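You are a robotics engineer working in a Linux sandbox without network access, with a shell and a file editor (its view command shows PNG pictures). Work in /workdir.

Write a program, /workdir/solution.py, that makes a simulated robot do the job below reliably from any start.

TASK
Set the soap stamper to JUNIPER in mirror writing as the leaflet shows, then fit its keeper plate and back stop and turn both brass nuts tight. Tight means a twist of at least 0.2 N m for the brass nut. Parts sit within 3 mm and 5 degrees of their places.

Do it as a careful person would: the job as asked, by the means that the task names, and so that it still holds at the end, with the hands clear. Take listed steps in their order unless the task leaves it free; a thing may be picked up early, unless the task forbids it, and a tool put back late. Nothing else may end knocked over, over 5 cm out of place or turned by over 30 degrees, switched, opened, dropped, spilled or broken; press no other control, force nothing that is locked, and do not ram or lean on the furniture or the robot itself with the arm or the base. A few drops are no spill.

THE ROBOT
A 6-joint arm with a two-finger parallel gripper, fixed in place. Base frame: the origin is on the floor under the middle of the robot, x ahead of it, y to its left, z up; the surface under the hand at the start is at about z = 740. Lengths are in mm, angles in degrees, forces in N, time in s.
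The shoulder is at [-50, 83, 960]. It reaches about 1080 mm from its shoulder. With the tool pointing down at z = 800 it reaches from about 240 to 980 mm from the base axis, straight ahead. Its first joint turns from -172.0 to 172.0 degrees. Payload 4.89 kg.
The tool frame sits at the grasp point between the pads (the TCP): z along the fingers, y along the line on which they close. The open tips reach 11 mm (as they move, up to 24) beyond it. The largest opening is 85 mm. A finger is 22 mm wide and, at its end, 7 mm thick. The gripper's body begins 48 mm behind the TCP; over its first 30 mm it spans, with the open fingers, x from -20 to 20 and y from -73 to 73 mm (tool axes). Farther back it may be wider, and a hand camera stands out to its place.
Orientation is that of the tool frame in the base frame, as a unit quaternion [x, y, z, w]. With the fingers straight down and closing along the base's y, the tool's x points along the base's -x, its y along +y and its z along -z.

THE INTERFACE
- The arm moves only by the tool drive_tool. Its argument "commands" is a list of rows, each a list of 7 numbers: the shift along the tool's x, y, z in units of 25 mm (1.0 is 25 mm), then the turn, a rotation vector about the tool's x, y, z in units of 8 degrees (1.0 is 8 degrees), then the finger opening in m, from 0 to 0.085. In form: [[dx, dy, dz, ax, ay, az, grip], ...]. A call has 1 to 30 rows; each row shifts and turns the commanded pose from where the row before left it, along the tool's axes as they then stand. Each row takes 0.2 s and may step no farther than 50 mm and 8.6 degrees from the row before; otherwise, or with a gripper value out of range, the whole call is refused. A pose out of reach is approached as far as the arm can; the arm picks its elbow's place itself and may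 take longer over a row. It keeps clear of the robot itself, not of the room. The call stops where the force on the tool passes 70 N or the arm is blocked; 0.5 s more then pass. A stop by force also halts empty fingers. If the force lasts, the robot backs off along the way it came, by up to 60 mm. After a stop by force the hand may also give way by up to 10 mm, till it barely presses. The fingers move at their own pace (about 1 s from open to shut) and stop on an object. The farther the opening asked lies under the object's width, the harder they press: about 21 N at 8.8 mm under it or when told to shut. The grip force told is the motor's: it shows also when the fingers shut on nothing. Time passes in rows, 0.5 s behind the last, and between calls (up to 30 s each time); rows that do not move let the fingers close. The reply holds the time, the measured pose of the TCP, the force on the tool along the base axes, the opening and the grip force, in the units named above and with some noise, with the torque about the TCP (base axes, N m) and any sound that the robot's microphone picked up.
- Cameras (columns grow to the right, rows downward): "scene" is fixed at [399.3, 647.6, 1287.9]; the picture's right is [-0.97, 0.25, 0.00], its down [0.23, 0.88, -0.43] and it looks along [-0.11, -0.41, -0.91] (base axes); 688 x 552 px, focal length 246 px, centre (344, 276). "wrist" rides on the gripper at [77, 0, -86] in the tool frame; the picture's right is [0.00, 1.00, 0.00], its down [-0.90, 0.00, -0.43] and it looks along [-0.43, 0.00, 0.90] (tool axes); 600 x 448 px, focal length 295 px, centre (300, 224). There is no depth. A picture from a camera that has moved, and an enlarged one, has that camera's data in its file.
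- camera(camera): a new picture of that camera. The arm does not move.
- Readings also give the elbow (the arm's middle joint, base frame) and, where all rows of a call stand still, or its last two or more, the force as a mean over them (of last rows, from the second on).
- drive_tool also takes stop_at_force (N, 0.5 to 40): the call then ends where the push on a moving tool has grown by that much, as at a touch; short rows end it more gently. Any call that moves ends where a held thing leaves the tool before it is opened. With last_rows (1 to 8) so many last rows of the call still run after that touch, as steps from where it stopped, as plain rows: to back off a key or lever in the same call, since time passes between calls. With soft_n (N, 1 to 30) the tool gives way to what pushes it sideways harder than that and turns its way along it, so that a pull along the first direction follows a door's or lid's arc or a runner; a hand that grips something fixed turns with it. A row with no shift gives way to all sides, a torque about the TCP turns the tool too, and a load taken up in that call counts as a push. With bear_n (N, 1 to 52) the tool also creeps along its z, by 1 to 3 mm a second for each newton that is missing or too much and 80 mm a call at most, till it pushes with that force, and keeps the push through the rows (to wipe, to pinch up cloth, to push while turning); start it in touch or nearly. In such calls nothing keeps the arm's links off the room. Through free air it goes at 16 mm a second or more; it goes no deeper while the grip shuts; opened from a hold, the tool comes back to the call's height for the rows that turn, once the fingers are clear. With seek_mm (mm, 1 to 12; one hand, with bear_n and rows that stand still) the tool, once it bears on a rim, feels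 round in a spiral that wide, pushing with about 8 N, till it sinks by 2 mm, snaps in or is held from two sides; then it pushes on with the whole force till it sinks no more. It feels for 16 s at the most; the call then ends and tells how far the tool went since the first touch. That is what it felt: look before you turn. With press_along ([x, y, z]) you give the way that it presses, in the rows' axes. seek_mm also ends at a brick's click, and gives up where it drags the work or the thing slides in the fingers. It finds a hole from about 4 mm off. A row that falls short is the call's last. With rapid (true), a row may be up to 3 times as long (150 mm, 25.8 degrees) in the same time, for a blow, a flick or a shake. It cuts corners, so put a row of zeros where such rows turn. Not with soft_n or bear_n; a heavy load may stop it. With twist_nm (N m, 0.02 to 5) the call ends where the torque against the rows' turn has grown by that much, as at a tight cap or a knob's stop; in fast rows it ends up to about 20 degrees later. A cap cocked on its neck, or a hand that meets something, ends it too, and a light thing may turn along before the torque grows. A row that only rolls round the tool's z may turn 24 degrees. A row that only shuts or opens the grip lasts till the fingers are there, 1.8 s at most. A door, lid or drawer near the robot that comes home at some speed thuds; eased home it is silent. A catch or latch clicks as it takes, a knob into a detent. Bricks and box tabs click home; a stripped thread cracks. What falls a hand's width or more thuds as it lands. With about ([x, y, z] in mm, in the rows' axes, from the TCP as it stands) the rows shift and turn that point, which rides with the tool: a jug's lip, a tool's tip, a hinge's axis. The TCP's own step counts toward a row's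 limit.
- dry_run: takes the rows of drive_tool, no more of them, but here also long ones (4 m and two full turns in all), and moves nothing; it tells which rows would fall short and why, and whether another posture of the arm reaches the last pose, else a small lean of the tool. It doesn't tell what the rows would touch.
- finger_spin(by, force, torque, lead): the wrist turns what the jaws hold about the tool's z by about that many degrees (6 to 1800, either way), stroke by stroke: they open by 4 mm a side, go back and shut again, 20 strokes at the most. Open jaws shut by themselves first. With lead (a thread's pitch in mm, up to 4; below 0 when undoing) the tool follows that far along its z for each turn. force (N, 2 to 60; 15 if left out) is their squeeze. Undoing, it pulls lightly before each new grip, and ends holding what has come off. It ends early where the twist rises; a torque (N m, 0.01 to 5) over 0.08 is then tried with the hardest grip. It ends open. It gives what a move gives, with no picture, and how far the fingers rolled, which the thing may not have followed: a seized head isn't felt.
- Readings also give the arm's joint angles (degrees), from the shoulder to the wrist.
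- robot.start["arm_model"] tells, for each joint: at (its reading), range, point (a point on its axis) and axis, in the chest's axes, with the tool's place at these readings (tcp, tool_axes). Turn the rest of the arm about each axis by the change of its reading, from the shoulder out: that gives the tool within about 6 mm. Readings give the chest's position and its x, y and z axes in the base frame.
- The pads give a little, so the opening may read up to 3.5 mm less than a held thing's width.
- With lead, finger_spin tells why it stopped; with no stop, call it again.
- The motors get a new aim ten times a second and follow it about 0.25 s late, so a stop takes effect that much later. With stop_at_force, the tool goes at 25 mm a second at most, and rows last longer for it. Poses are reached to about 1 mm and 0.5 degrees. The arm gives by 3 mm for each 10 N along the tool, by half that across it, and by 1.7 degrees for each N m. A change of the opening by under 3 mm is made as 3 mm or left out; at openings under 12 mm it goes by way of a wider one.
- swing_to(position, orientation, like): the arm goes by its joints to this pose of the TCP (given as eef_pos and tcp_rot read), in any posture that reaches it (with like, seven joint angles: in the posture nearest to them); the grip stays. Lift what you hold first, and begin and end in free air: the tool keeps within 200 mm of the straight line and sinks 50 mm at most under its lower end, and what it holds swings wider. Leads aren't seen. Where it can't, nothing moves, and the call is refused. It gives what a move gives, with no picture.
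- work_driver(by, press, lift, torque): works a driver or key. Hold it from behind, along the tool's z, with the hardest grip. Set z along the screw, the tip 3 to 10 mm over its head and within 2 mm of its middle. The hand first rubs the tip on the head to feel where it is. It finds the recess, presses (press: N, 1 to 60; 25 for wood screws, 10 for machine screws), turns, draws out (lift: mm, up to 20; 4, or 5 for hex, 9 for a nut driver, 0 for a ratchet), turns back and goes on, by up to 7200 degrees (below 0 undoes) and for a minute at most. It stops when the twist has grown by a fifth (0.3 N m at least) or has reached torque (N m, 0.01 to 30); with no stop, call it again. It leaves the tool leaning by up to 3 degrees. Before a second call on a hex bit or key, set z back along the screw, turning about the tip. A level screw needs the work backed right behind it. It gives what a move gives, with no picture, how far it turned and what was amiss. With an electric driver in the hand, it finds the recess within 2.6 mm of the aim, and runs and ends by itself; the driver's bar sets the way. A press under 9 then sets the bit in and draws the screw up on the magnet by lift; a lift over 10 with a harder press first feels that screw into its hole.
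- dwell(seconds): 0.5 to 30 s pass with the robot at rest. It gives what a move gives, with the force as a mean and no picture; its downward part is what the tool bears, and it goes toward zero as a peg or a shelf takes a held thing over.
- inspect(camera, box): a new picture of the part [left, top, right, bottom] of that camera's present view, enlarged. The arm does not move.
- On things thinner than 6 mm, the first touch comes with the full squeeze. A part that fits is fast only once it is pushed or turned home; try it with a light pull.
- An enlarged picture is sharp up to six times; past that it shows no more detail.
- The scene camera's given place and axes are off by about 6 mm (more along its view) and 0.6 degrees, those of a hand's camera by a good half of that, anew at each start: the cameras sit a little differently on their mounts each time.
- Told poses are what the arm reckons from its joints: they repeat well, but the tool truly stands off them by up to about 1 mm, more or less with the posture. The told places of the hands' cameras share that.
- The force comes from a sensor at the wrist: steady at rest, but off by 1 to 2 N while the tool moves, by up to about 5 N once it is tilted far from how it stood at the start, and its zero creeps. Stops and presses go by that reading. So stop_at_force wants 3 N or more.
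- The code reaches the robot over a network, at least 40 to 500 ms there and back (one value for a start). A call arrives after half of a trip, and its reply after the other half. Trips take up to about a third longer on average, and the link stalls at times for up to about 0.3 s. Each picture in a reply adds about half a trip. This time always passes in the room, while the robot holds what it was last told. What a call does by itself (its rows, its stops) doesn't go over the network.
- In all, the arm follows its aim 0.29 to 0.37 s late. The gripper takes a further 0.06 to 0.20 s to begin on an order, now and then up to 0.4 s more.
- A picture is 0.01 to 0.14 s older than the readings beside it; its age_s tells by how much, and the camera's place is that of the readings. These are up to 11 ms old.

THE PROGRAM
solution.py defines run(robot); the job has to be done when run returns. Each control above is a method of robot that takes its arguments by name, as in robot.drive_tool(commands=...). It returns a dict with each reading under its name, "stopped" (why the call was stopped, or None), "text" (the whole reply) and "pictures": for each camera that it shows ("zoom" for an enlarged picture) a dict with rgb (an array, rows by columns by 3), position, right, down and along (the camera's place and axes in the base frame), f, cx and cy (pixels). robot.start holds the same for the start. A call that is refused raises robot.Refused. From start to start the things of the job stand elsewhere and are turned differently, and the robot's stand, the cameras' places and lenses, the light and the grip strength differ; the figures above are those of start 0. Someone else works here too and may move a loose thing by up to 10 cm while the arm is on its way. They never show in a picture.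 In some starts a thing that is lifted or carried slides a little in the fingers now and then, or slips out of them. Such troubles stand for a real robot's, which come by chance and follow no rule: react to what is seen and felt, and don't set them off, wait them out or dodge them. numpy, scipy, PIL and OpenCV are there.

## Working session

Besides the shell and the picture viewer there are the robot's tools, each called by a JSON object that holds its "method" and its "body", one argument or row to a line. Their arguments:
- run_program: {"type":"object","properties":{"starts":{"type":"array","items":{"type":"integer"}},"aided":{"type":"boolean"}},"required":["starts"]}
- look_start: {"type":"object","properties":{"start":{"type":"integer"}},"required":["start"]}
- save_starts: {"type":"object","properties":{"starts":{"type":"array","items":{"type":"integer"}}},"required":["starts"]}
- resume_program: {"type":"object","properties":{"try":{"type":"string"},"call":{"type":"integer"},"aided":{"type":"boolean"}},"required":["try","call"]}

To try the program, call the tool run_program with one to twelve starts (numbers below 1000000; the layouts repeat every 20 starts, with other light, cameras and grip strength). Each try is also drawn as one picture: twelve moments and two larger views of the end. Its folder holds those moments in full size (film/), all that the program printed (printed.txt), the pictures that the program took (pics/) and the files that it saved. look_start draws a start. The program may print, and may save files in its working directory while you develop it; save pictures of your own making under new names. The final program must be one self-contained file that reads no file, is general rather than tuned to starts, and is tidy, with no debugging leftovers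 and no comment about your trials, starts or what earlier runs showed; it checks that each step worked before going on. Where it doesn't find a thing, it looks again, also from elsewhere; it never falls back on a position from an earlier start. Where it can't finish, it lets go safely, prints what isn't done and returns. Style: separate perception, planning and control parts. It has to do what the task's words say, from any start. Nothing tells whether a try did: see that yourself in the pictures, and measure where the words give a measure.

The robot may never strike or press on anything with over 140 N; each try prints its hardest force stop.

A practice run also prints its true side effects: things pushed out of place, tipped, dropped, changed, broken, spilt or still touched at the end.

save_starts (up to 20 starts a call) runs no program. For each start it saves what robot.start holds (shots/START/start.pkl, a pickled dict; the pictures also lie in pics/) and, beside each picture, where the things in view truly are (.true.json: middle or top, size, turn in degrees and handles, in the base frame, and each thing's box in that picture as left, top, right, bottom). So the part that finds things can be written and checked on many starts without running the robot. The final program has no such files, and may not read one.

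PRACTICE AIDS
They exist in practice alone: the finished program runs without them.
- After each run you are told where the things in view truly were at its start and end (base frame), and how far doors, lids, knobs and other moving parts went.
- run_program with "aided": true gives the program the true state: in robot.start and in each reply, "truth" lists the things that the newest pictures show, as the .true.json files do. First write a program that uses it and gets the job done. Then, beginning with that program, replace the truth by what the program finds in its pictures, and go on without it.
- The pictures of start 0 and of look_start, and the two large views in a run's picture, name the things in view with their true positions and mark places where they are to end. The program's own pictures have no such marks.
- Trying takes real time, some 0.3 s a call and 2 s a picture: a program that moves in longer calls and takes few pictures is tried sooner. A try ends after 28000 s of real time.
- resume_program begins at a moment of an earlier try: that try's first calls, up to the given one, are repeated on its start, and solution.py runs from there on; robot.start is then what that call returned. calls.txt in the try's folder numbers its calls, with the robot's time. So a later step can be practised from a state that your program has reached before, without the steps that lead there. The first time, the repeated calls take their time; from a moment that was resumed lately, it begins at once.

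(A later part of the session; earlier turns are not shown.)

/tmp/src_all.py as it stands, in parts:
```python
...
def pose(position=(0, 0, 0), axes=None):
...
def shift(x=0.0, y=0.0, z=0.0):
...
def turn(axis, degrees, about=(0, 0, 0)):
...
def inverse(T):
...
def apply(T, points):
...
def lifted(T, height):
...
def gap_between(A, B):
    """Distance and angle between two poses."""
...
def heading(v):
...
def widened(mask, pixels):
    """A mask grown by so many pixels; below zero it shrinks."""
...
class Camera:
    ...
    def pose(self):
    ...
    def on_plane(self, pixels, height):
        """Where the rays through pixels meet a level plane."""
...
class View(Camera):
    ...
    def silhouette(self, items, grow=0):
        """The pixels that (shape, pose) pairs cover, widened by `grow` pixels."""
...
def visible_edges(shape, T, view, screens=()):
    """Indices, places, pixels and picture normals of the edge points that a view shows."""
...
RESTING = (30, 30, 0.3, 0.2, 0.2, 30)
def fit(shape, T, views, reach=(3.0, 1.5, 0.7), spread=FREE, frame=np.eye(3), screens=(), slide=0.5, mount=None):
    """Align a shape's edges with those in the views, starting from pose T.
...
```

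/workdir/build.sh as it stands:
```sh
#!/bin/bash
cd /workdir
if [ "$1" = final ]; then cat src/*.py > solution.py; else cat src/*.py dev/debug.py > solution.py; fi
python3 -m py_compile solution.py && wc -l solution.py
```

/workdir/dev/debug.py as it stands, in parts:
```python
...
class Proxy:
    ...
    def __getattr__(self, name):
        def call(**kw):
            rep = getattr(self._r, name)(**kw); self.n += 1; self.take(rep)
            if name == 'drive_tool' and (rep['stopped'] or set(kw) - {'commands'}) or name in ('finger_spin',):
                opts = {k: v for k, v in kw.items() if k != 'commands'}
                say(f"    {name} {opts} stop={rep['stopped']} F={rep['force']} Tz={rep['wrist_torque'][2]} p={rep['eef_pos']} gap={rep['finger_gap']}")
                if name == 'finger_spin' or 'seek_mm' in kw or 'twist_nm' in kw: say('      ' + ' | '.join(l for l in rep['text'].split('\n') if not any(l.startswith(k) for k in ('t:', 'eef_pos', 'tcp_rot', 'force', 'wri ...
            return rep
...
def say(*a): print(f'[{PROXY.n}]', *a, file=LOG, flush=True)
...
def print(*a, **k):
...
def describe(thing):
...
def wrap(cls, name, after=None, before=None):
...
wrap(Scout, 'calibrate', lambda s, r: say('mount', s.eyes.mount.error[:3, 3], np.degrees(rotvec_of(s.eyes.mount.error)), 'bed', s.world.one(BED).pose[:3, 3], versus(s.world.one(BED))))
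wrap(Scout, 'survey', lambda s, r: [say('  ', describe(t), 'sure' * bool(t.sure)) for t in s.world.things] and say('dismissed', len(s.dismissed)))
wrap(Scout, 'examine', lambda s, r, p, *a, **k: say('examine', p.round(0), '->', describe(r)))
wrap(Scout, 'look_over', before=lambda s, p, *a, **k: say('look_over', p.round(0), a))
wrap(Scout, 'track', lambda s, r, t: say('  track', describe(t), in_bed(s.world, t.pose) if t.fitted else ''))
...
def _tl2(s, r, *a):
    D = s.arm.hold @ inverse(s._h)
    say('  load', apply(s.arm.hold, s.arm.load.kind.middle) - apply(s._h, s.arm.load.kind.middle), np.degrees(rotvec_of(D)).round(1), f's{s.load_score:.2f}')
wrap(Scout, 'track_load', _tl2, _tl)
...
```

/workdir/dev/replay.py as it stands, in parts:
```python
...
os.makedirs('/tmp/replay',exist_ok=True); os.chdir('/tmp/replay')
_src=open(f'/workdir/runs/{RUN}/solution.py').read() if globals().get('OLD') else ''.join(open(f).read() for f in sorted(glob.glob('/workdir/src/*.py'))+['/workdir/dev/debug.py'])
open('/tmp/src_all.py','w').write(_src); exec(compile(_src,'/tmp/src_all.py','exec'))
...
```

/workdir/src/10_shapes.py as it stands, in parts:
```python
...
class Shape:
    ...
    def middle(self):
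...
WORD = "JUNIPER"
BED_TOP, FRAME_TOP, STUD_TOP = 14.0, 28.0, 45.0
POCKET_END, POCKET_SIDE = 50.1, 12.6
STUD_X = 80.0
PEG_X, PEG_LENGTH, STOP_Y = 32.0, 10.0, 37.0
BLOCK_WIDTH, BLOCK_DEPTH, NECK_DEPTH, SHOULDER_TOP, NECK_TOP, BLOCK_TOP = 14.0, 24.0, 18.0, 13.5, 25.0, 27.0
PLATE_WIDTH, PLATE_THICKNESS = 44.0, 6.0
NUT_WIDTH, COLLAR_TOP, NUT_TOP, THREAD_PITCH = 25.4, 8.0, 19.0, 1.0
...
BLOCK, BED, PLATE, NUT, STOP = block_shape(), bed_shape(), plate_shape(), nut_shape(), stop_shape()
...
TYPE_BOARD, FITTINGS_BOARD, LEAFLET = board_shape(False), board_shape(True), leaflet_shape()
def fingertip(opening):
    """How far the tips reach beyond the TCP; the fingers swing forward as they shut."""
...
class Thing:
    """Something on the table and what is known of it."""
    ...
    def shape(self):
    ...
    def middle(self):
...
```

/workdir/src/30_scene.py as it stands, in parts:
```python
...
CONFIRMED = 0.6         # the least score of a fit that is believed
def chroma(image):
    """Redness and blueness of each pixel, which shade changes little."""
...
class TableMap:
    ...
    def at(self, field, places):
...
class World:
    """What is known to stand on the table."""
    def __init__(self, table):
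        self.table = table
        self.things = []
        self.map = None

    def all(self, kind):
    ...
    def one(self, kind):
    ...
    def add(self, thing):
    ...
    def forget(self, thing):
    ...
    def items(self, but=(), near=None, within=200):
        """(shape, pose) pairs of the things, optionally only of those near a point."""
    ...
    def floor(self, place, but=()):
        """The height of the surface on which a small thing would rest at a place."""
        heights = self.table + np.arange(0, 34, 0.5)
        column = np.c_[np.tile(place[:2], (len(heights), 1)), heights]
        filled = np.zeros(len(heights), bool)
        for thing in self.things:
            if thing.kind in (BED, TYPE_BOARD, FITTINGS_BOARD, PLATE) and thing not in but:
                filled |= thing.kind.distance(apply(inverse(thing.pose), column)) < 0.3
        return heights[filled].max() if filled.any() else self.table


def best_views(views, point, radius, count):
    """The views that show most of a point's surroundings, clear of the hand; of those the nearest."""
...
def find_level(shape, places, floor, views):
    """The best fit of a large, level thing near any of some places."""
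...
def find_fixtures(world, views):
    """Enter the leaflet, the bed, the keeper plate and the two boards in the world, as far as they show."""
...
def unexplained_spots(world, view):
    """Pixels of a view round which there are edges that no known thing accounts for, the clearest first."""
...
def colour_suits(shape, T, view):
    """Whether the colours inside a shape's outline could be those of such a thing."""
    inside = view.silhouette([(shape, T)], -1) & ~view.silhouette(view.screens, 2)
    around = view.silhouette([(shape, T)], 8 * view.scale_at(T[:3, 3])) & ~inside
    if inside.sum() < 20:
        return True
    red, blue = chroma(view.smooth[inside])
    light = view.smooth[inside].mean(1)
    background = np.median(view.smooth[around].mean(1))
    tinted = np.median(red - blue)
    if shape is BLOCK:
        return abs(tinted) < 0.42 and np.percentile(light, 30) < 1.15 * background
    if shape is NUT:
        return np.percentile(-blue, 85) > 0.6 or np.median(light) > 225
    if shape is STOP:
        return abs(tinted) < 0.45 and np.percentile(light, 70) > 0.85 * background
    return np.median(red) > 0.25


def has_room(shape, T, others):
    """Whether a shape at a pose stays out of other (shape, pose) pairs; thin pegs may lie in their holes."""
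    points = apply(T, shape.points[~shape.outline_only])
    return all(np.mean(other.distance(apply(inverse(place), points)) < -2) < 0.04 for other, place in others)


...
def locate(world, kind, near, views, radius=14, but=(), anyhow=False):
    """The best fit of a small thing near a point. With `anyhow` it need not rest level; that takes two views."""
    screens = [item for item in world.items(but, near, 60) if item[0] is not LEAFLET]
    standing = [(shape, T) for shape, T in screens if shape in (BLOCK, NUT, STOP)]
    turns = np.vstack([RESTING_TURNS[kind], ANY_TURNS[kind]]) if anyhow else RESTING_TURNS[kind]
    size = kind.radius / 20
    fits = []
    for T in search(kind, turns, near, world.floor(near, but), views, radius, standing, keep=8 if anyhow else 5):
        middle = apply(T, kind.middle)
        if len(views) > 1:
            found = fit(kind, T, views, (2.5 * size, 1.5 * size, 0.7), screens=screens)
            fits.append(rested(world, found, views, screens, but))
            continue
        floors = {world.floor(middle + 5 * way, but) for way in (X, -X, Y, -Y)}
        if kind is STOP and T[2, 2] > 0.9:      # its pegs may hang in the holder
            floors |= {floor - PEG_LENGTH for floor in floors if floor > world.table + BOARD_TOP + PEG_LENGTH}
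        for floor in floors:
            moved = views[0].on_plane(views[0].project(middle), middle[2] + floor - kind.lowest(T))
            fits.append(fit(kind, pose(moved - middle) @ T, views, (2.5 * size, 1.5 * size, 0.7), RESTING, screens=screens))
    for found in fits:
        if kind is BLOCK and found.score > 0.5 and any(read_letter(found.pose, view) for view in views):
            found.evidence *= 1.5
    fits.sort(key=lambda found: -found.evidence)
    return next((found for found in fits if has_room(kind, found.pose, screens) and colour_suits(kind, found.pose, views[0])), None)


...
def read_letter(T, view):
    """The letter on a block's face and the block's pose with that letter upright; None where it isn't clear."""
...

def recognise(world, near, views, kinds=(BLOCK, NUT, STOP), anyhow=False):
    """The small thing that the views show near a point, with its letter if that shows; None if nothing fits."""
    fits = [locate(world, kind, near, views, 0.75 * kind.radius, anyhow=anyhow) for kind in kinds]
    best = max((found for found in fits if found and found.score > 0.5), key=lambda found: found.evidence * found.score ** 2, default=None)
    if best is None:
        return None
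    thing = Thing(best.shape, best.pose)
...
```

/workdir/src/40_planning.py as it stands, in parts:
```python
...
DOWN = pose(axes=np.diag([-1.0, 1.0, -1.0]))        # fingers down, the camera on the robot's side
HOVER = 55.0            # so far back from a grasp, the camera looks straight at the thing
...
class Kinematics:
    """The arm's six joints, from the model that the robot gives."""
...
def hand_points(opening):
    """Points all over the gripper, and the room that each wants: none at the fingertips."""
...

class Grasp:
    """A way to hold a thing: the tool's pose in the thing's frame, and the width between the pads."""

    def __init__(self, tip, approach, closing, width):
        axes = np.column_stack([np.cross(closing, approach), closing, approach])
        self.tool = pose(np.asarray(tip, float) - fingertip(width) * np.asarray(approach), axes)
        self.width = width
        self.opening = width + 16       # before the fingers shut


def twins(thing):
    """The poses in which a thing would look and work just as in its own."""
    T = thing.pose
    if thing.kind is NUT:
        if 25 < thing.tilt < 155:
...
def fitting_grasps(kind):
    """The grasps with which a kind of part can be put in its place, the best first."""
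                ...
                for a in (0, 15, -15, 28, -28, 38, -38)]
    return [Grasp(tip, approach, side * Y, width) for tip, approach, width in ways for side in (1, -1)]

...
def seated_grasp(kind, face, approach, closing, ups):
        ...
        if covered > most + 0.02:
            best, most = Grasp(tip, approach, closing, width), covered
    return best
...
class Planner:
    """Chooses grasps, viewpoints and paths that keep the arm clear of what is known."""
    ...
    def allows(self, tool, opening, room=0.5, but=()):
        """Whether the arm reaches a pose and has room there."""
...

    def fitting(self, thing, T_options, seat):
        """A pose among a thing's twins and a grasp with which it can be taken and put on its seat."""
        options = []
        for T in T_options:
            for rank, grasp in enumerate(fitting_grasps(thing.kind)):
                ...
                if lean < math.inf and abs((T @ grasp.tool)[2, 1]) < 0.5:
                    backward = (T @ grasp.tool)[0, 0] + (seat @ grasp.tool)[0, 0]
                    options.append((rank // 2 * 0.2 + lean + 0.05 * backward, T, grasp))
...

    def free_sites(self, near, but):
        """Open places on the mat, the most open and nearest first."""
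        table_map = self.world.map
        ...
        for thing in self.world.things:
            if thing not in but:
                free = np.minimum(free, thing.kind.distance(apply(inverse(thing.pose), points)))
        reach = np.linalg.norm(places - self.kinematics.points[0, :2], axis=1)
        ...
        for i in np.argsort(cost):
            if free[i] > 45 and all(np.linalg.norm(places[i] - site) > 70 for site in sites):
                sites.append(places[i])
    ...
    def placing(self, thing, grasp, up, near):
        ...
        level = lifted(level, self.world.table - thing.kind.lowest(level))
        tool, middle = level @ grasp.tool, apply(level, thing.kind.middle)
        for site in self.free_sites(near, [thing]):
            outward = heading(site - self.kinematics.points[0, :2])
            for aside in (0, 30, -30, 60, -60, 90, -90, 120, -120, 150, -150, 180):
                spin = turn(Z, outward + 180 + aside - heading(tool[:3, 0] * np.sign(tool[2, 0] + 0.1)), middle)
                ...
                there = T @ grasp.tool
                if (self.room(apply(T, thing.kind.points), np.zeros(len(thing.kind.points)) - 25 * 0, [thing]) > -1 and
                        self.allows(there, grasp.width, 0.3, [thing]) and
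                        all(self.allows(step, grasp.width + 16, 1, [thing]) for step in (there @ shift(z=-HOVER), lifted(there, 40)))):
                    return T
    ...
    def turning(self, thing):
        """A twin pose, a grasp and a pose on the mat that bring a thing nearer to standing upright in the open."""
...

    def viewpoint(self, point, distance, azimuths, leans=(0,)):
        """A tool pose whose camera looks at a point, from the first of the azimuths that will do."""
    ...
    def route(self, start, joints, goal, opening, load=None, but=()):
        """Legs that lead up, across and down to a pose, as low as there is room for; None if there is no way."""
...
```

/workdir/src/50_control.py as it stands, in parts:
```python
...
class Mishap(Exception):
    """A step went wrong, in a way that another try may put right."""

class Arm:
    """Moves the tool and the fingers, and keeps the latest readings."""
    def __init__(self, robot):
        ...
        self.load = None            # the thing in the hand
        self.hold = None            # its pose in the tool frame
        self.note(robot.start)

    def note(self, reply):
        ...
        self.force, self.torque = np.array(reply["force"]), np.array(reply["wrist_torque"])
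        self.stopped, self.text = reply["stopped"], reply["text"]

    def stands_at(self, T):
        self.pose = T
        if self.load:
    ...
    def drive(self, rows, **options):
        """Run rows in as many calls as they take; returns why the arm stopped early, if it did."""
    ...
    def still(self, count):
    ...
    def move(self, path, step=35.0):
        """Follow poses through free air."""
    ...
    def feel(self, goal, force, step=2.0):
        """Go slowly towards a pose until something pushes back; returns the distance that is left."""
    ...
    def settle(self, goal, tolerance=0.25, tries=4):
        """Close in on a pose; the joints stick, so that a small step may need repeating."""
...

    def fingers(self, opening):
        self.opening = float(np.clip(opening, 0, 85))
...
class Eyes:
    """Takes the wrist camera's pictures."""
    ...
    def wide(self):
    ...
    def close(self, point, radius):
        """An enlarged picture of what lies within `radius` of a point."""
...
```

```bash
cd /workdir && python3 - <<'E'
p='/workdir/src/30_scene.py'; s=open(p).read()
s=s.replace('''        return abs(tinted) < 0.45 and np.percentile(light, 70) > 0.85 * background
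''','''        return np.percentile(np.hypot(red, blue), 60) < 0.33 and np.percentile(light, 70) > 0.85 * background
''')
s=s.replace('''def has_room(shape, T, others):
    """Whether a shape at a pose stays out of other (shape, pose) pairs; thin pegs may lie in their holes."""
    points = apply(T, shape.points[~shape.outline_only])
    return all(np.mean(other.distance(apply(inverse(place), points)) < -2) < 0.04 for other, place in others)
''','''def stands_free(shape, T, view, others):
    """Whether a shape at a pose is neither inside nor mostly behind other (shape, pose) pairs."""
    points = apply(T, shape.points[~shape.outline_only])        # without thin pegs, which may be in their holes
    if any(np.mean(other.distance(apply(inverse(place), points)) < -2) > 0.04 for other, place in others):
        return False
    return len(visible_edges(shape, T, view, others)[0]) > 0.4 * len(visible_edges(shape, T, view)[0])
''')
s=s.replace('''    return next((found for found in fits if has_room(kind, found.pose, screens) and colour_suits(kind, found.pose, views[0])), None)
''','''    return next((found for found in fits if any(stands_free(kind, found.pose, view, screens) for view in views) and
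                 colour_suits(kind, found.pose, views[0])), None)
''')
a=s.index('def recognise(')
s=s[:a]+'''def recognise(world, near, views, kinds, anyhow=False):
    """The thing of one of some kinds that the views show near a point, with its letter if that shows; or None."""
    fits = [locate(world, kind, near, views, min(0.75 * kind.radius, 45), anyhow=anyhow) for kind in kinds]
    fits = [found for found in fits if found and found.score > 0.5]
    if not fits:
        return None
    best = max(fits, key=lambda found: found.evidence * found.score ** 2)
    thing = Thing(best.shape, best.pose)
    thing.score = best.score
    if thing.kind is PLATE and thing.tilt > 90:
        thing.pose = thing.pose @ turn(X, 180, PLATE.middle)
    if thing.kind is BLOCK:
        reading = next(filter(None, (read_letter(best.pose, view) for view in views)), None)
        if reading and (thing.tilt < 45 or all(other.letter != reading[0] for other in world.things)):
            thing.letter, thing.pose = reading
    return thing


def red_patch(world, view):
    """Where the largest red patch of a view lies, the leaflet aside; None if there is none."""
    red, blue = chroma(view.smooth)
    hidden = view.silhouette([*view.screens, *((thing.kind, thing.pose) for thing in world.all(LEAFLET))], 6)
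    labels, _ = ndimage.label(widened((red > 0.7) & (blue > -0.7) & ~hidden, 2))
    sizes = np.bincount(labels.ravel(), minlength=2)[1:]
    if sizes.max() < 500:
        return None
    return view.on_plane(np.argwhere(labels == 1 + sizes.argmax()).mean(0)[::-1], world.table + 15)


'''
open(p,'w').write(s)

p='/workdir/src/40_planning.py'; s=open(p).read()
a=s.index('class Grasp:'); b=s.index('def twins(')
s=s[:a]+'''class Grasp:
    """A way to hold a thing: the tool's pose in the thing's frame, and the width between the pads."""

    def __init__(self, tool, width):
        self.tool, self.width = tool, width
        self.opening = width + 16       # before the fingers shut


def grasp_at(tip, approach, closing, width):
    axes = np.column_stack([np.cross(closing, approach), closing, approach])
    return Grasp(pose(np.asarray(tip, float) - fingertip(width) * approach, axes), width)


'''+s[b:]
s=s.replace("[Grasp(tip, approach, side * Y, width) for","[grasp_at(tip, approach, side * Y, width) for").replace("best, most = Grasp(tip,","best, most = grasp_at(tip,")
s=s.replace('''                if (self.room(apply(T, thing.kind.points), np.zeros(len(thing.kind.points)) - 25 * 0, [thing]) > -1 and
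                        self.allows(there, grasp.width, 0.3, [thing]) and
''','''                if (self.allows(there, grasp.width, min(0.3, spare), [thing]) and
''')
s=s.replace('''        tool, middle = level @ grasp.tool, apply(level, thing.kind.middle)
        for site in self.free_sites(near, [thing]):
''','''        tool, middle = level @ grasp.tool, apply(level, thing.kind.middle)
        spare = apply(tool, hand_points(round(grasp.width))[0])[:, 2].min() - self.world.table - 0.1
        for site in self.free_sites(near, thing):
''')
s=s.replace('''    def free_sites(self, near, but):
        """Open places on the mat, the most open and nearest first."""''','''    def free_sites(self, near, moved):
        """Open places on the mat for a thing that is moved, the most open and nearest first."""''')
s=s.replace("            if thing not in but:\n                free = np.minimum","            if thing is not moved:\n                free = np.minimum")
s=s.replace("if free[i] > 45 and all(","if free[i] > moved.kind.radius + 22 and all(")
s=s.replace('''    def fitting(self, thing, T_options, seat):
        """A pose among a thing's twins and a grasp with which it can be taken and put on its seat."""
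        options = []
        for T in T_options:''','''    def fitting(self, thing, seat):
        """A pose among a thing's twins and a grasp with which it can be taken and put on its seat."""
        options = []
        for T in twins(thing):''')
s=s.replace("backward = (T @ grasp.tool)[0, 0] + (seat @ grasp.tool)[0, 0]","backward = (T @ grasp.tool)[0, 0] + (seat @ grasp.tool)[0, 0] * (thing.kind is not NUT)")
s=s.replace('''    def viewpoint(self''','''    def burdens(self, thing):
        """The small things that lean on a thing or lie over it."""
        return [other for other in self.world.things
                if other is not thing and other.kind in (BLOCK, NUT, STOP) and not other.fitted and other.tilt > 3 and
                any(thing.kind.distance(apply(inverse(lifted(thing.pose, up)), apply(other.pose, other.kind.points))).min() < 1
                    for up in range(2, 40, 4))]

    def viewpoint(self''')
open(p,'w').write(s)

p='/workdir/src/50_control.py'; s=open(p).read()
s=s.replace('''class Arm:''','''class Slipped(Mishap):
    """The thing in the hand has fallen out of it."""


class Arm:''')
s=s.replace('''        self.stopped, self.text = reply["stopped"], reply["text"]
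''','''        self.stopped, self.text = reply["stopped"], reply["text"]
        if self.load and ("left the tool" in (self.stopped or "") or self.gap < self.width - 6):
            raise Slipped(f"the {self.load.name} slipped from the fingers")
''')
s=s.replace('''        self.hold = None            # its pose in the tool frame
''','''        self.hold = None            # its pose in the tool frame
        self.width = 0.0            # the opening with which it is held
''')
s=s.replace('''    def fingers(self, opening):''','''    def seek(self, force, radius):
        """Press down and feel round until what the hand holds sinks in."""
        down = (-Z @ self.pose[:3, :3]).tolist()
        self.drive(self.still(10), bear_n=force, seek_mm=radius, press_along=down)

    def spin(self, degrees, **options):
        """Turn a nut between the fingers, which end open."""
        self.load = None
        self.note(self.robot.finger_spin(by=degrees, lead=math.copysign(THREAD_PITCH, degrees), **options))
        self.opening = self.gap

    def fingers(self, opening):''')
open(p,'w').write(s)
E
cat > src/60_scout.py <<'E'
class Pilot:
    """Takes the arm along planned ways."""

    def __init__(self, arm, planner):
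        self.arm, self.planner = arm, planner

    def azimuth_of_base(self, point):
        return heading(self.planner.kinematics.points[0] - point)

    def go(self, goal, opening=None):
        """Go to a pose; an empty hand takes its new opening once it has risen."""
        arm = self.arm
        load = (arm.load.kind, arm.hold) if arm.load else None
        legs = self.planner.route(arm.pose, arm.joints, goal, max(arm.gap, opening or 0), load, [arm.load])
        if legs is None:
            raise Mishap("there is no free way for the arm")
        for leg in legs:
            rising = len(leg) == 1 < len(legs) and leg[0][2, 3] > arm.pose[2, 3]
            if opening is not None and not rising:
                arm.opening = opening
            arm.move(leg, 25 if arm.load else 40)

    def aim_camera(self, point, distance, azimuth, leans=(0, 15, 30)):
        """Bring the camera to look at a point from about an azimuth; returns whether there was room for that."""
        azimuths = [azimuth + change for change in (0, 20, -20, 45, -45, 75, -75)]
        goal = self.planner.viewpoint(point, distance, azimuths, leans)
        if goal is not None:
            self.go(goal, None if self.arm.load else 85)
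        return goal is not None


# =============================================================================
# The job: looking
# =============================================================================

SMALL = (BLOCK, NUT, STOP)


class Scout:
    """Looks round with the wrist camera and keeps the world up to date."""

    def __init__(self, world, eyes, pilot):
        self.world, self.eyes, self.pilot, self.arm = world, eyes, pilot, pilot.arm
        self.dismissed = []         # places that looked like a thing but were none
        self.last_seen = None       # where the thing lost last used to be

    # -- the first look round -------------------------------------------------

    def overview(self, shifted=0.0):
        """Wide pictures of the whole work place, from high above it."""
        lanes = [-100 + shifted, 230 + shifted, 550 + shifted][::1 if self.arm.pose[1, 3] < 230 else -1]
        views = []
        for x, y in [(470, y) for y in lanes] + [(640, y) for y in lanes[::-1]]:
            self.pilot.go(shift(x, y, self.world.table + 330) @ DOWN, 85)
            views.append(self.eyes.wide())
        return views

    def survey(self):
        """Find the large things, calibrate the camera on the bed, and find the small things round the boards."""
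        world, views = self.world, []
        for shifted in (0, -150):
            views += self.overview(shifted)
            world.things = []
            find_fixtures(world, views)
            if all(world.one(kind) for kind in (BED, PLATE, TYPE_BOARD, FITTINGS_BOARD)):
                break
        if not world.one(BED):
            raise Mishap("the bed is not to be seen")
        self.calibrate()
        for thing in world.things:
            if thing.kind is not BED:
                shown = best_views(views, thing.middle, thing.kind.radius, 3)
                start = lifted(thing.pose, world.table - world.told_table)
                found = fit(thing.kind, start, shown, (9, 5, 2.5, 1), (30, 30, 0.01, 0.01, 0.01, 30), slide=1.0)
                thing.pose, thing.score, thing.sure = found.pose, found.score, found.score > CONFIRMED
        for place in self.round_boards():
            self.look_over(place)

    def calibrate(self):
        """Find the camera's mounting error and the table's height from pictures taken all round the bed."""
        bed, views = self.world.one(BED), []
        for azimuth, lean in ((180, 22), (270, -18), (5, 0), (95, -18), (140, 10)):
            if self.pilot.aim_camera(bed.middle, 270, azimuth, (lean, 0, 15)):
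                views.append(self.eyes.close(bed.middle, 125))
        for reach in ((12, 8, 5, 3), (2, 1.2, 0.7, 0.7)):
            start = lifted(bed.pose, self.world.table - bed.pose[2, 3])
            found = fit(BED, start, views, reach, (30, 30, 0.7, 0.1, 0.1, 30), slide=0.3, mount=self.eyes.mount)
            bed.pose = found.pose
        if found.score < 0.5:
            raise Mishap("the camera could not be calibrated")
        self.world.table = bed.pose[2, 3]

    # -- finding small things -------------------------------------------------

    def round_boards(self):
        """Places to look at so as to see the boards and what lies beside them."""
        boards = [thing.middle for thing in self.world.things if thing.kind in (TYPE_BOARD, FITTINGS_BOARD)]
        places = [middle + (-10, side * 80, 0) for middle in boards for side in (-1, 1)]
        return sorted(places, key=lambda place: place[1])

    def kinds_sought(self):
        return [kind for kind, count in zip(SMALL, (99, 2, 1)) if sum(thing.sure for thing in self.world.all(kind)) < count]

    def look_over(self, place, azimuth=180, effort=0, enough=lambda: False):
        """Look at a place and enter the things round it that are not known yet.

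        Effort 1 also searches on the bed and the plate; effort 2 examines every mark that fits nothing.
        """
        world = self.world
        if not self.pilot.aim_camera(place, 370, azimuth):
            return
        view = self.eyes.wide()
        if not world.one(PLATE) and (patch := red_patch(world, view)) is not None:
            self.examine(patch, [PLATE])
            if enough() or not self.pilot.aim_camera(place, 370, azimuth):
                return
            view = self.eyes.wide()
        busy = view.silhouette([(thing.kind, thing.pose) for thing in world.things if thing.kind in (BED, PLATE)], 2)
        unfitting = []
        for pixel in unexplained_spots(world, view):
            point = view.on_plane(pixel, world.floor(view.on_plane(pixel, world.table + 15)) + 12)
            known = view.silhouette([(thing.kind, thing.pose) for thing in world.things if thing.kind in SMALL], 3)
            column, row = pixel.astype(int)
            if (np.linalg.norm((point - place)[:2]) > 230 or known[row, column] or (busy[row, column] and not effort) or
                    any(np.linalg.norm(point - other) < 12 for other in self.dismissed)):
                continue
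            if not self.glance(point, self.kinds_sought()):
                unfitting.append(point)
            if (thing := enough()) and thing.sure:
                break
        for thing in [thing for thing in world.things if thing.kind in SMALL and not thing.sure]:
            self.make_sure(thing)
        for point in unfitting:
            if effort < 2 or enough() or not self.examine(point, self.kinds_sought()):
                self.dismissed.append(point)

    def enter(self, thing):
        """Add a thing to the world unless it is a known one."""
        others = [other for other in self.world.things if other.kind in SMALL and thing.kind in SMALL]
        if all(other.kind.distance(apply(inverse(other.pose), thing.middle)) > 3 for other in others):
            return self.world.add(thing)
        return None

    def glance(self, point, kinds):
        """Enter what one enlarged picture from here shows at a point; only plainly upright things are then sure."""
        thing = recognise(self.world, point, [self.eyes.close(point, max(55, kinds[-1].radius))], kinds)
        if thing is None:
            return None
        thing.sure = bool(thing.score > 0.72 and thing.tilt < 3 and (thing.letter or thing.kind is NUT))
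        return self.enter(thing)

    def examine(self, point, kinds):
        """Look closely from two sides at what lies at a point, in whatever pose, and enter it."""
        radius, views = max(kind.radius for kind in kinds), []
        for aside in (-45, 45):
            if self.pilot.aim_camera(point, 200 + radius, self.pilot.azimuth_of_base(point) + aside, (8, 20, 32, 0)):
                views.append(self.eyes.close(point, 1.2 * radius + 20))
        thing = recognise(self.world, point, views, kinds, anyhow=True) if len(views) > 1 else None
        if thing is None or thing.score < CONFIRMED:
            return None
        thing.sure = True
        return self.enter(thing)

    def make_sure(self, thing):
        """Replace a doubtful thing by what a close look shows."""
        self.world.forget(thing)
        others = [kind for kind in self.kinds_sought() if kind is not thing.kind]
        if not (self.examine(thing.middle, [thing.kind]) or (others and self.examine(thing.middle, others))):
            self.dismissed.append(thing.middle)

    def lose(self, thing):
        self.world.forget(thing)
        self.last_seen = np.r_[thing.middle[:2], self.world.table]

    def searches(self):
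        """Places to look at, with an azimuth and an effort: the likeliest first."""
        if self.last_seen is not None:
            for azimuth, effort in ((180, 1), (110, 1), (250, 2)):
                self.dismissed = []
                yield self.last_seen, azimuth, effort
        table_map = self.world.map
        grid = [np.r_[place, self.world.table] for place in table_map.points[::55, ::55].reshape(-1, 2)
                if table_map.at(table_map.inland, place) > 0]
        for azimuth, effort in ((180, 1), (130, 2)):
            self.dismissed = []
            for place in self.round_boards() + grid:
                yield place, azimuth, effort

    def find(self, choose):
        """The thing that `choose` picks from the world, looking further and harder until there is one."""
        searches = self.searches()
        while True:
            thing = choose()
            if thing and thing.sure:
                return thing
            if thing:
                self.make_sure(thing)
            elif search_ := next(searches, None):
                self.look_over(*search_, enough=choose)
            else:
                raise Mishap("it is not to be found")

    # -- following what is known ----------------------------------------------

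    def track(self, thing):
        """Fit a thing's pose anew in a close picture; it is lost if it is not where it was."""
        view = self.eyes.close(thing.middle, thing.kind.radius + 12)
        screens = self.world.items([thing], thing.middle, 60)
        found = fit(thing.shape, thing.pose, [view], (3, 1.5, 0.7), RESTING, screens=screens)
        thing.score = found.score
        if found.score < CONFIRMED:
            self.lose(thing)
            raise Mishap(f"the {thing.name} is not where it was")
        thing.pose = found.pose

    def move_bed(self, T):
        bed = self.world.one(BED)
        change = T @ inverse(bed.pose)
        for thing in self.world.things:
            if thing is bed or thing.fitted:
                thing.pose = change @ thing.pose

    def track_bed(self, views):
        """Fit the bed's pose anew; returns whether it is still about where it was."""
        bed = self.world.one(BED)
        level = shift(*bed.pose[:2, 3], self.world.table) @ turn(Z, heading(bed.pose[:3, 0]))
        screens = self.world.items([bed], bed.middle, 0)
        found = fit(BED, level, views, (5, 2.5, 1.2, 0.6), (30, 30, 0.5, 0.15, 0.15, 30), screens=screens, slide=0.05)
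        bed.score = found.score
        if found.score > 0.55:
            self.move_bed(found.pose)
        return found.score > 0.55

    def find_bed(self):
        """Look for the bed round where it was."""
        bed = self.world.one(BED)
        for azimuth in (180, 120, 240):
            if self.pilot.aim_camera(bed.middle, 400, azimuth):
                places = [bed.middle + (x, y, 0) for x in (-55, 55) for y in (-55, 55)]
                found = find_level(BED, places, self.world.table, [self.eyes.wide()])
                if found and found.score > 0.4:
                    self.move_bed(found.pose)
                    if self.track_bed([self.eyes.close(bed.middle, 130)]):
                        return
        raise Mishap("the bed is not to be found")

    def track_load(self, views):
        """Measure how the thing in the hand sits; between the pads it can only slide and pivot."""
        arm, thing = self.arm, self.arm.load
        frame, tip = arm.pose[:3, :3], (0, 0, fingertip(arm.gap) - 5)
        steady = best = fit(thing.shape, thing.pose, views, (2, 1, 0.6), (3, 1, 0.3, 0.3, 1, 0.5), frame, slide=0.05)
        for dx, dz, angle in itertools.product((-3, 0, 3), (0, 4), (-10, 0, 10)):
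            start = arm.pose @ shift(dx, 0, dz) @ turn(Y, angle, tip) @ arm.hold
            found = fit(thing.shape, start, views, (2.5, 1.2, 0.6), (5, 0.6, 5, 0.3, 15, 0.5), frame, slide=0.05)
            if found.evidence > max(best.evidence, 1.15 * steady.evidence + 3):
                best = found
        self.load_score = best.score, steady.score, best.evidence, steady.evidence
        if best.score < 0.45:
            raise Mishap(f"the {thing.name} does not sit in the hand as it should")
        thing.pose, arm.hold = best.pose, inverse(arm.pose) @ best.pose


E
cat > src/70_job.py <<'E'
# =============================================================================
# The job: doing
# =============================================================================

# Each part's seat: its pose in the bed's frame. Seen from the front, the word runs from the right.
BLOCK_SEATS = [shift(POCKET_END - (slot + 0.5) * BLOCK_WIDTH, 0, BED_TOP) for slot in range(len(WORD))]
PLATE_SEAT = shift(z=FRAME_TOP)
STOP_SEAT = shift(0, STOP_Y, BED_TOP - PEG_LENGTH)
NUT_SEATS = [shift(side * STUD_X, 0, FRAME_TOP + PLATE_THICKNESS) for side in (1, -1)]


class Job:
    """The steps of the task."""

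    def __init__(self, robot):
        self.world = World(table=740.0)
        self.arm = Arm(robot)
        self.eyes = Eyes(robot, self.arm)
        self.planner = Planner(self.world, Kinematics(robot.start), self.eyes.mount)
        self.pilot = Pilot(self.arm, self.planner)
        self.scout = Scout(self.world, self.eyes, self.pilot)

    @property
    def bed(self):
        return self.world.one(BED)

    def loose(self, kind, letter=None):
        """The likeliest thing of a kind that is not fitted yet; a lying block with its letter unread may be any."""
        things = [thing for thing in self.world.all(kind) if not thing.fitted and
                  (thing.letter == letter or (thing.letter is None and (thing.tilt > 45 or not thing.sure)))]
        return max(things, key=lambda thing: (thing.letter == letter, thing.score), default=None)

    # -- taking and setting down ----------------------------------------------

    def reach_for(self, thing, grasp):
        """Bring the open fingers down round a thing; returns the pose at which they should be."""
        arm = self.arm
        for _ in range(3):
            planned = thing.pose @ grasp.tool
            self.pilot.go(planned @ shift(z=-HOVER), grasp.opening)
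            self.scout.track(thing)
            goal = thing.pose @ grasp.tool
            if gap_between(planned, goal)[0] < 4:
                break
        arm.move([goal @ shift(z=-38)])
        arm.move([goal @ shift(z=-22)], step=8)
        if arm.feel(goal, 7, step=4) > 3:
            self.scout.lose(thing)
            raise Mishap(f"the fingers met something at the {thing.name}")
        return goal

    def take(self, thing, T, grasp):
        """Grasp and lift a thing, given the twin pose that the grasp is meant for."""
        arm = self.arm
        thing.pose = T
        goal = self.reach_for(thing, grasp)
        arm.fingers(grasp.width - 12)
        if not -4.5 < arm.gap - grasp.width < 2.5:
            arm.fingers(grasp.opening)
            self.scout.lose(thing)
            raise Mishap(f"the fingers missed the {thing.name}")
        missed = (inverse(arm.pose) @ goal)[:3, 3] * (1, 0, 1)
        arm.load, arm.hold, arm.width = thing, shift(*missed) @ inverse(grasp.tool), arm.gap
        thing.fitted = False
        arm.move([lifted(arm.pose, 18)], step=6)

    def let_go(self):
        """Open the fingers and draw them back along their length."""
        arm = self.arm
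        arm.load = None
        arm.fingers(arm.gap + 12)
        arm.move([arm.pose @ shift(z=-HOVER)], step=15)

    def set_down(self, T):
        """Put what the hand holds on the mat at a pose, and see how it has come to rest."""
        arm, thing = self.arm, self.arm.load
        self.pilot.go(lifted(T, 30) @ inverse(arm.hold))
        arm.move([lifted(T, 14) @ inverse(arm.hold)], step=8)
        arm.feel(lifted(T, -4) @ inverse(arm.hold), 3)
        self.let_go()
        self.scout.lose(thing)
        self.scout.glance(apply(T, thing.kind.middle), [thing.kind])

    def turn_up(self, thing):
        """Move a thing to the open mat, and on the way turn it as far upright as one grasp can."""
        plan = self.planner.turning(thing)
        if plan is None:
            thing.sure = False
            raise Mishap(f"the {thing.name} cannot be reached")
        T, grasp, goal = plan
        self.take(thing, T, grasp)
        self.set_down(goal)

    # -- putting parts in place -----------------------------------------------

    def tool_for(self, seat, up=0.0):
        """The tool's pose that brings the thing in the hand to a seat on the bed, or so far above it."""
        return lifted(self.bed.pose @ seat, up) @ inverse(self.arm.hold)

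    def height_over(self, seat):
        return self.arm.pose[2, 3] - self.tool_for(seat)[2, 3]

    def line_up(self, seat, height):
        """Hold the part over its seat and measure it and the bed from there."""
        arm, thing = self.arm, self.arm.load
        for _ in range(4):
            self.pilot.go(self.tool_for(seat, height))
            views = [self.eyes.wide(), self.eyes.close(thing.middle - (0, 0, 10), min(thing.kind.radius, 50) + 22)]
            self.scout.track_load(views if thing.kind is PLATE else views[1:])
            if not self.scout.track_bed(views):
                self.scout.find_bed()
                continue
            distance, angle = gap_between(arm.pose, self.tool_for(seat, height))
            if distance < 5 and angle < 4:
                arm.move([self.tool_for(seat, height - 1)], step=5)
                return
        raise Mishap(f"the {thing.name} could not be lined up")

    def lower(self, seat, rim, force):
        """Lower the part into a seat whose opening lies `rim` above it; returns how high it has stayed."""
        arm = self.arm
        arm.feel(self.tool_for(seat, rim + 3), 5, step=3)
        if self.height_over(seat) < rim + 5:
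            arm.settle(self.tool_for(seat, rim + 2))
            arm.feel(self.tool_for(seat, -2), force)
        return self.height_over(seat)

    def leave(self, thing):
        """Let go of a part in its place, draw back and see how it sits."""
        self.let_go()
        thing.fitted = True
        self.scout.track_bed([self.eyes.wide()])
        self.scout.track(thing)

    def put_block(self, seat):
        arm, block = self.arm, self.arm.load
        room = seat[0, 3] - BLOCK_WIDTH / 2 + POCKET_END
        entry = shift(x=-min(2.0, room / 2)) @ seat
        self.line_up(entry, BLOCK_TOP + 4)
        if self.lower(entry, FRAME_TOP - BED_TOP, 6) > 3:
            raise Mishap(f"the {block.name} did not go in")
        if room > BLOCK_WIDTH:
            arm.feel(shift(*self.bed.pose[:3, 0] * 3.5) @ lifted(arm.pose, 0.8), 4, step=1)
        self.leave(block)

    def put_plate(self, seat):
        plate = self.arm.load
        self.line_up(seat, STUD_TOP - FRAME_TOP + 7)
        if self.lower(seat, STUD_TOP - FRAME_TOP, 6) > 2:
            raise Mishap("the keeper plate did not go down")
        self.leave(plate)

    def put_stop(self, seat):
        stop = self.arm.load
        self.line_up(seat, PEG_LENGTH + 14)
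        if self.lower(seat, PEG_LENGTH, 8) > 2:
            self.arm.seek(15, 3)
        if self.height_over(seat) > 2:
            raise Mishap("the back stop did not go in")
        self.leave(stop)

    def put_nut(self, seat):
        arm, nut = self.arm, self.arm.load
        facing = self.pilot.azimuth_of_base(apply(self.bed.pose, seat[:3, 3]))
        seat = seat @ turn(Z, facing - heading((self.bed.pose @ seat @ inverse(arm.hold))[:3, 0]))
        thread = STUD_TOP - seat[2, 3]
        self.line_up(seat, thread + 12)
        self.lower(seat, thread, 4)
        hold = arm.hold
        for _ in range(4):
            arm.spin(1800)
            print("nut at", self.height_over(seat))
            if self.height_over(seat) < 1:
                break
        nut.pose = arm.pose @ hold
        self.leave(nut)

    def tighten(self, nut):
        facing = self.pilot.azimuth_of_base(nut.middle)
        grasp = fitting_grasps(NUT)[0]
        nut.pose = nut.pose @ turn(Z, facing - heading((nut.pose @ grasp.tool)[:3, 0]))
        self.reach_for(nut, grasp)
        self.arm.spin(720, torque=0.3)
        self.leave(nut)

    def install(self, kind, letter, seat, put):
        """Find a part, stand it up where need be, and put it in its place."""
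        for _ in range(12):
            try:
                thing = self.scout.find(lambda: self.loose(kind, letter))
                if burdens := self.planner.burdens(thing):
                    self.turn_up(burdens[0])
                    continue
                plan = self.planner.fitting(thing, self.bed.pose @ seat) if thing.letter == letter else None
                if plan is None:
                    self.turn_up(thing)
                    continue
                self.take(thing, *plan)
                put(seat)
                return thing
            except Mishap as mishap:
                print("Trying again:", mishap)
                self.recover(mishap)
        raise Mishap(f"the {kind.name} is not in place")

    def recover(self, mishap):
        """Get the hand empty and clear after a mishap."""
        arm = self.arm
        if isinstance(mishap, Slipped):
            self.scout.lose(arm.load)
            arm.load = None
        arm.move([lifted(arm.pose, 35)], step=12)
        if arm.load:
            raise SystemError("holding")

    def run(self):
        self.scout.survey()
        for letter, seat in zip(WORD, BLOCK_SEATS):
            self.install(BLOCK, letter, seat, self.put_block)
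        self.install(PLATE, None, PLATE_SEAT, self.put_plate)
        nuts = [self.install(NUT, None, seat, self.put_nut) for seat in NUT_SEATS]
        self.install(STOP, None, STOP_SEAT, self.put_stop)
        for nut in nuts:
            self.tighten(nut)


def run(robot):
    Job(robot).run()
E
python3 - <<'E'
p='/workdir/src/30_scene.py'; s=open(p).read()
s=s.replace("        self.table = table\n        self.things = []","        self.table = self.told_table = table\n        self.things = []")
s=s.replace("        heights = self.table + np.arange(0, 34, 0.5)","        heights = self.table + np.arange(0, 36, 0.5)")
open(p,'w').write(s)
p='/workdir/dev/debug.py'; s=open(p).read()
s=s.replace("f's{s.load_score:.2f}')","np.array(s.load_score))")
s=s.replace("stop={rep['stopped']}","stop={(rep['stopped'] or '')[11:45]}")
s=s.replace("wrap(Scout, 'look_over'","wrap(Scout, 'glance', lambda s, r, p, *a, **k: r and say('  glance', describe(r), 'sure' * r.sure))\nwrap(Scout, 'look_over'")
s=s.replace("[say('  ', describe(t), 'sure' * bool(t.sure)) for t in s.world.things] and","[say('  ', describe(t), 'sure' * bool(t.sure)) for t in s.world.things if t.kind not in SMALL] and")
open(p,'w').write(s)
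E
./build.sh
```

```text
2020 solution.py
```

{"method": "run_program", "body": {
  "starts": [3],
  "aided": true
}}

```text
start 3: the program ran to its end; ended at 387 s after 237 calls; force stops 0; side effects: type r is still touched; picture: runs/012_start3/film.png
truly, at the start (base frame, mm): stamp bed middle [614.0, 139.0, 762.0], turned 18.0 degrees; letter j block middle [632.0, 529.0, 754.0], turned 104.0 degrees; letter u block middle [589.0, 475.0, 763.0], turned -162.0 degrees; letter n block middle [664.0, 347.0, 763.0], turned 26.0 degrees; letter i block middle [671.0, 423.0, 763.0], turned 161.0 degrees; letter p block middle [585.0, 388.0, 763.0], turned -82.0 degrees; letter e block middle [676.0, 472.0, 763.0], turned 153.0 degrees; letter r block middle [566.0, 332.0, 754.0], turned -76.0 degrees; keeper plate middle [590.0, -131.0, 764.0], turned -95.0 degrees; back stop middle [670.0, -138.0, 776.0], turned -95.0 degrees; brass nut middle [635.0, -231.0, 758.0], turned -85.0 degrees; brass nut middle [650.0, -292.0, 749.0], turned -18.0 degrees; fittings board middle [630.0, -134.0, 750.0], turned -95.0 degrees; face cloth middle [611.0, -457.0, 760.0], its own corners [[631.0, -383.0, 745.0], [555.0, -446.0, 743.0], [589.0, -600.0, 743.0], [708.0, -396.0, 745.0]], 35% lying open
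truly, at the end (base frame, mm): stamp bed middle [614.0, 139.0, 762.0], turned 18.0 degrees; letter j block middle [655.0, 152.0, 768.0], turned 18.0 degrees; letter u block middle [641.0, 148.0, 768.0], turned 18.0 degrees; letter n block middle [628.0, 143.0, 768.0], turned 18.0 degrees; letter i block middle [614.0, 140.0, 768.0], turned -162.0 degrees; letter p block middle [601.0, 135.0, 768.0], turned 18.0 degrees; letter e block middle [588.0, 130.0, 768.0], turned 18.0 degrees; letter r block middle [574.0, 126.0, 825.0], turned 18.0 degrees; keeper plate middle [590.0, -131.0, 764.0], turned -95.0 degrees; back stop middle [670.0, -138.0, 776.0], turned -95.0 degrees; brass nut middle [635.0, -231.0, 758.0], turned -85.0 degrees; brass nut middle [650.0, -292.0, 749.0], turned -18.0 degrees; letter a block middle [615.0, 298.0, 763.0], turned -90.0 degrees; fittings board middle [630.0, -134.0, 750.0], turned -95.0 degrees; type board middle [650.0, 390.0, 744.0], turned -90.0 degrees; soap stamper leaflet middle [876.0, 98.0, 873.0], turned -90.0 degrees
Trying again: the block U slipped from the fingers
Trying again: the block R did not go in
    self.recover(mishap)
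    ~~~~~~~~~~~~^^^^^^^^
  File "solution.py", line 1928, in recover
    raise SystemError("holding")
SystemError: holding
```

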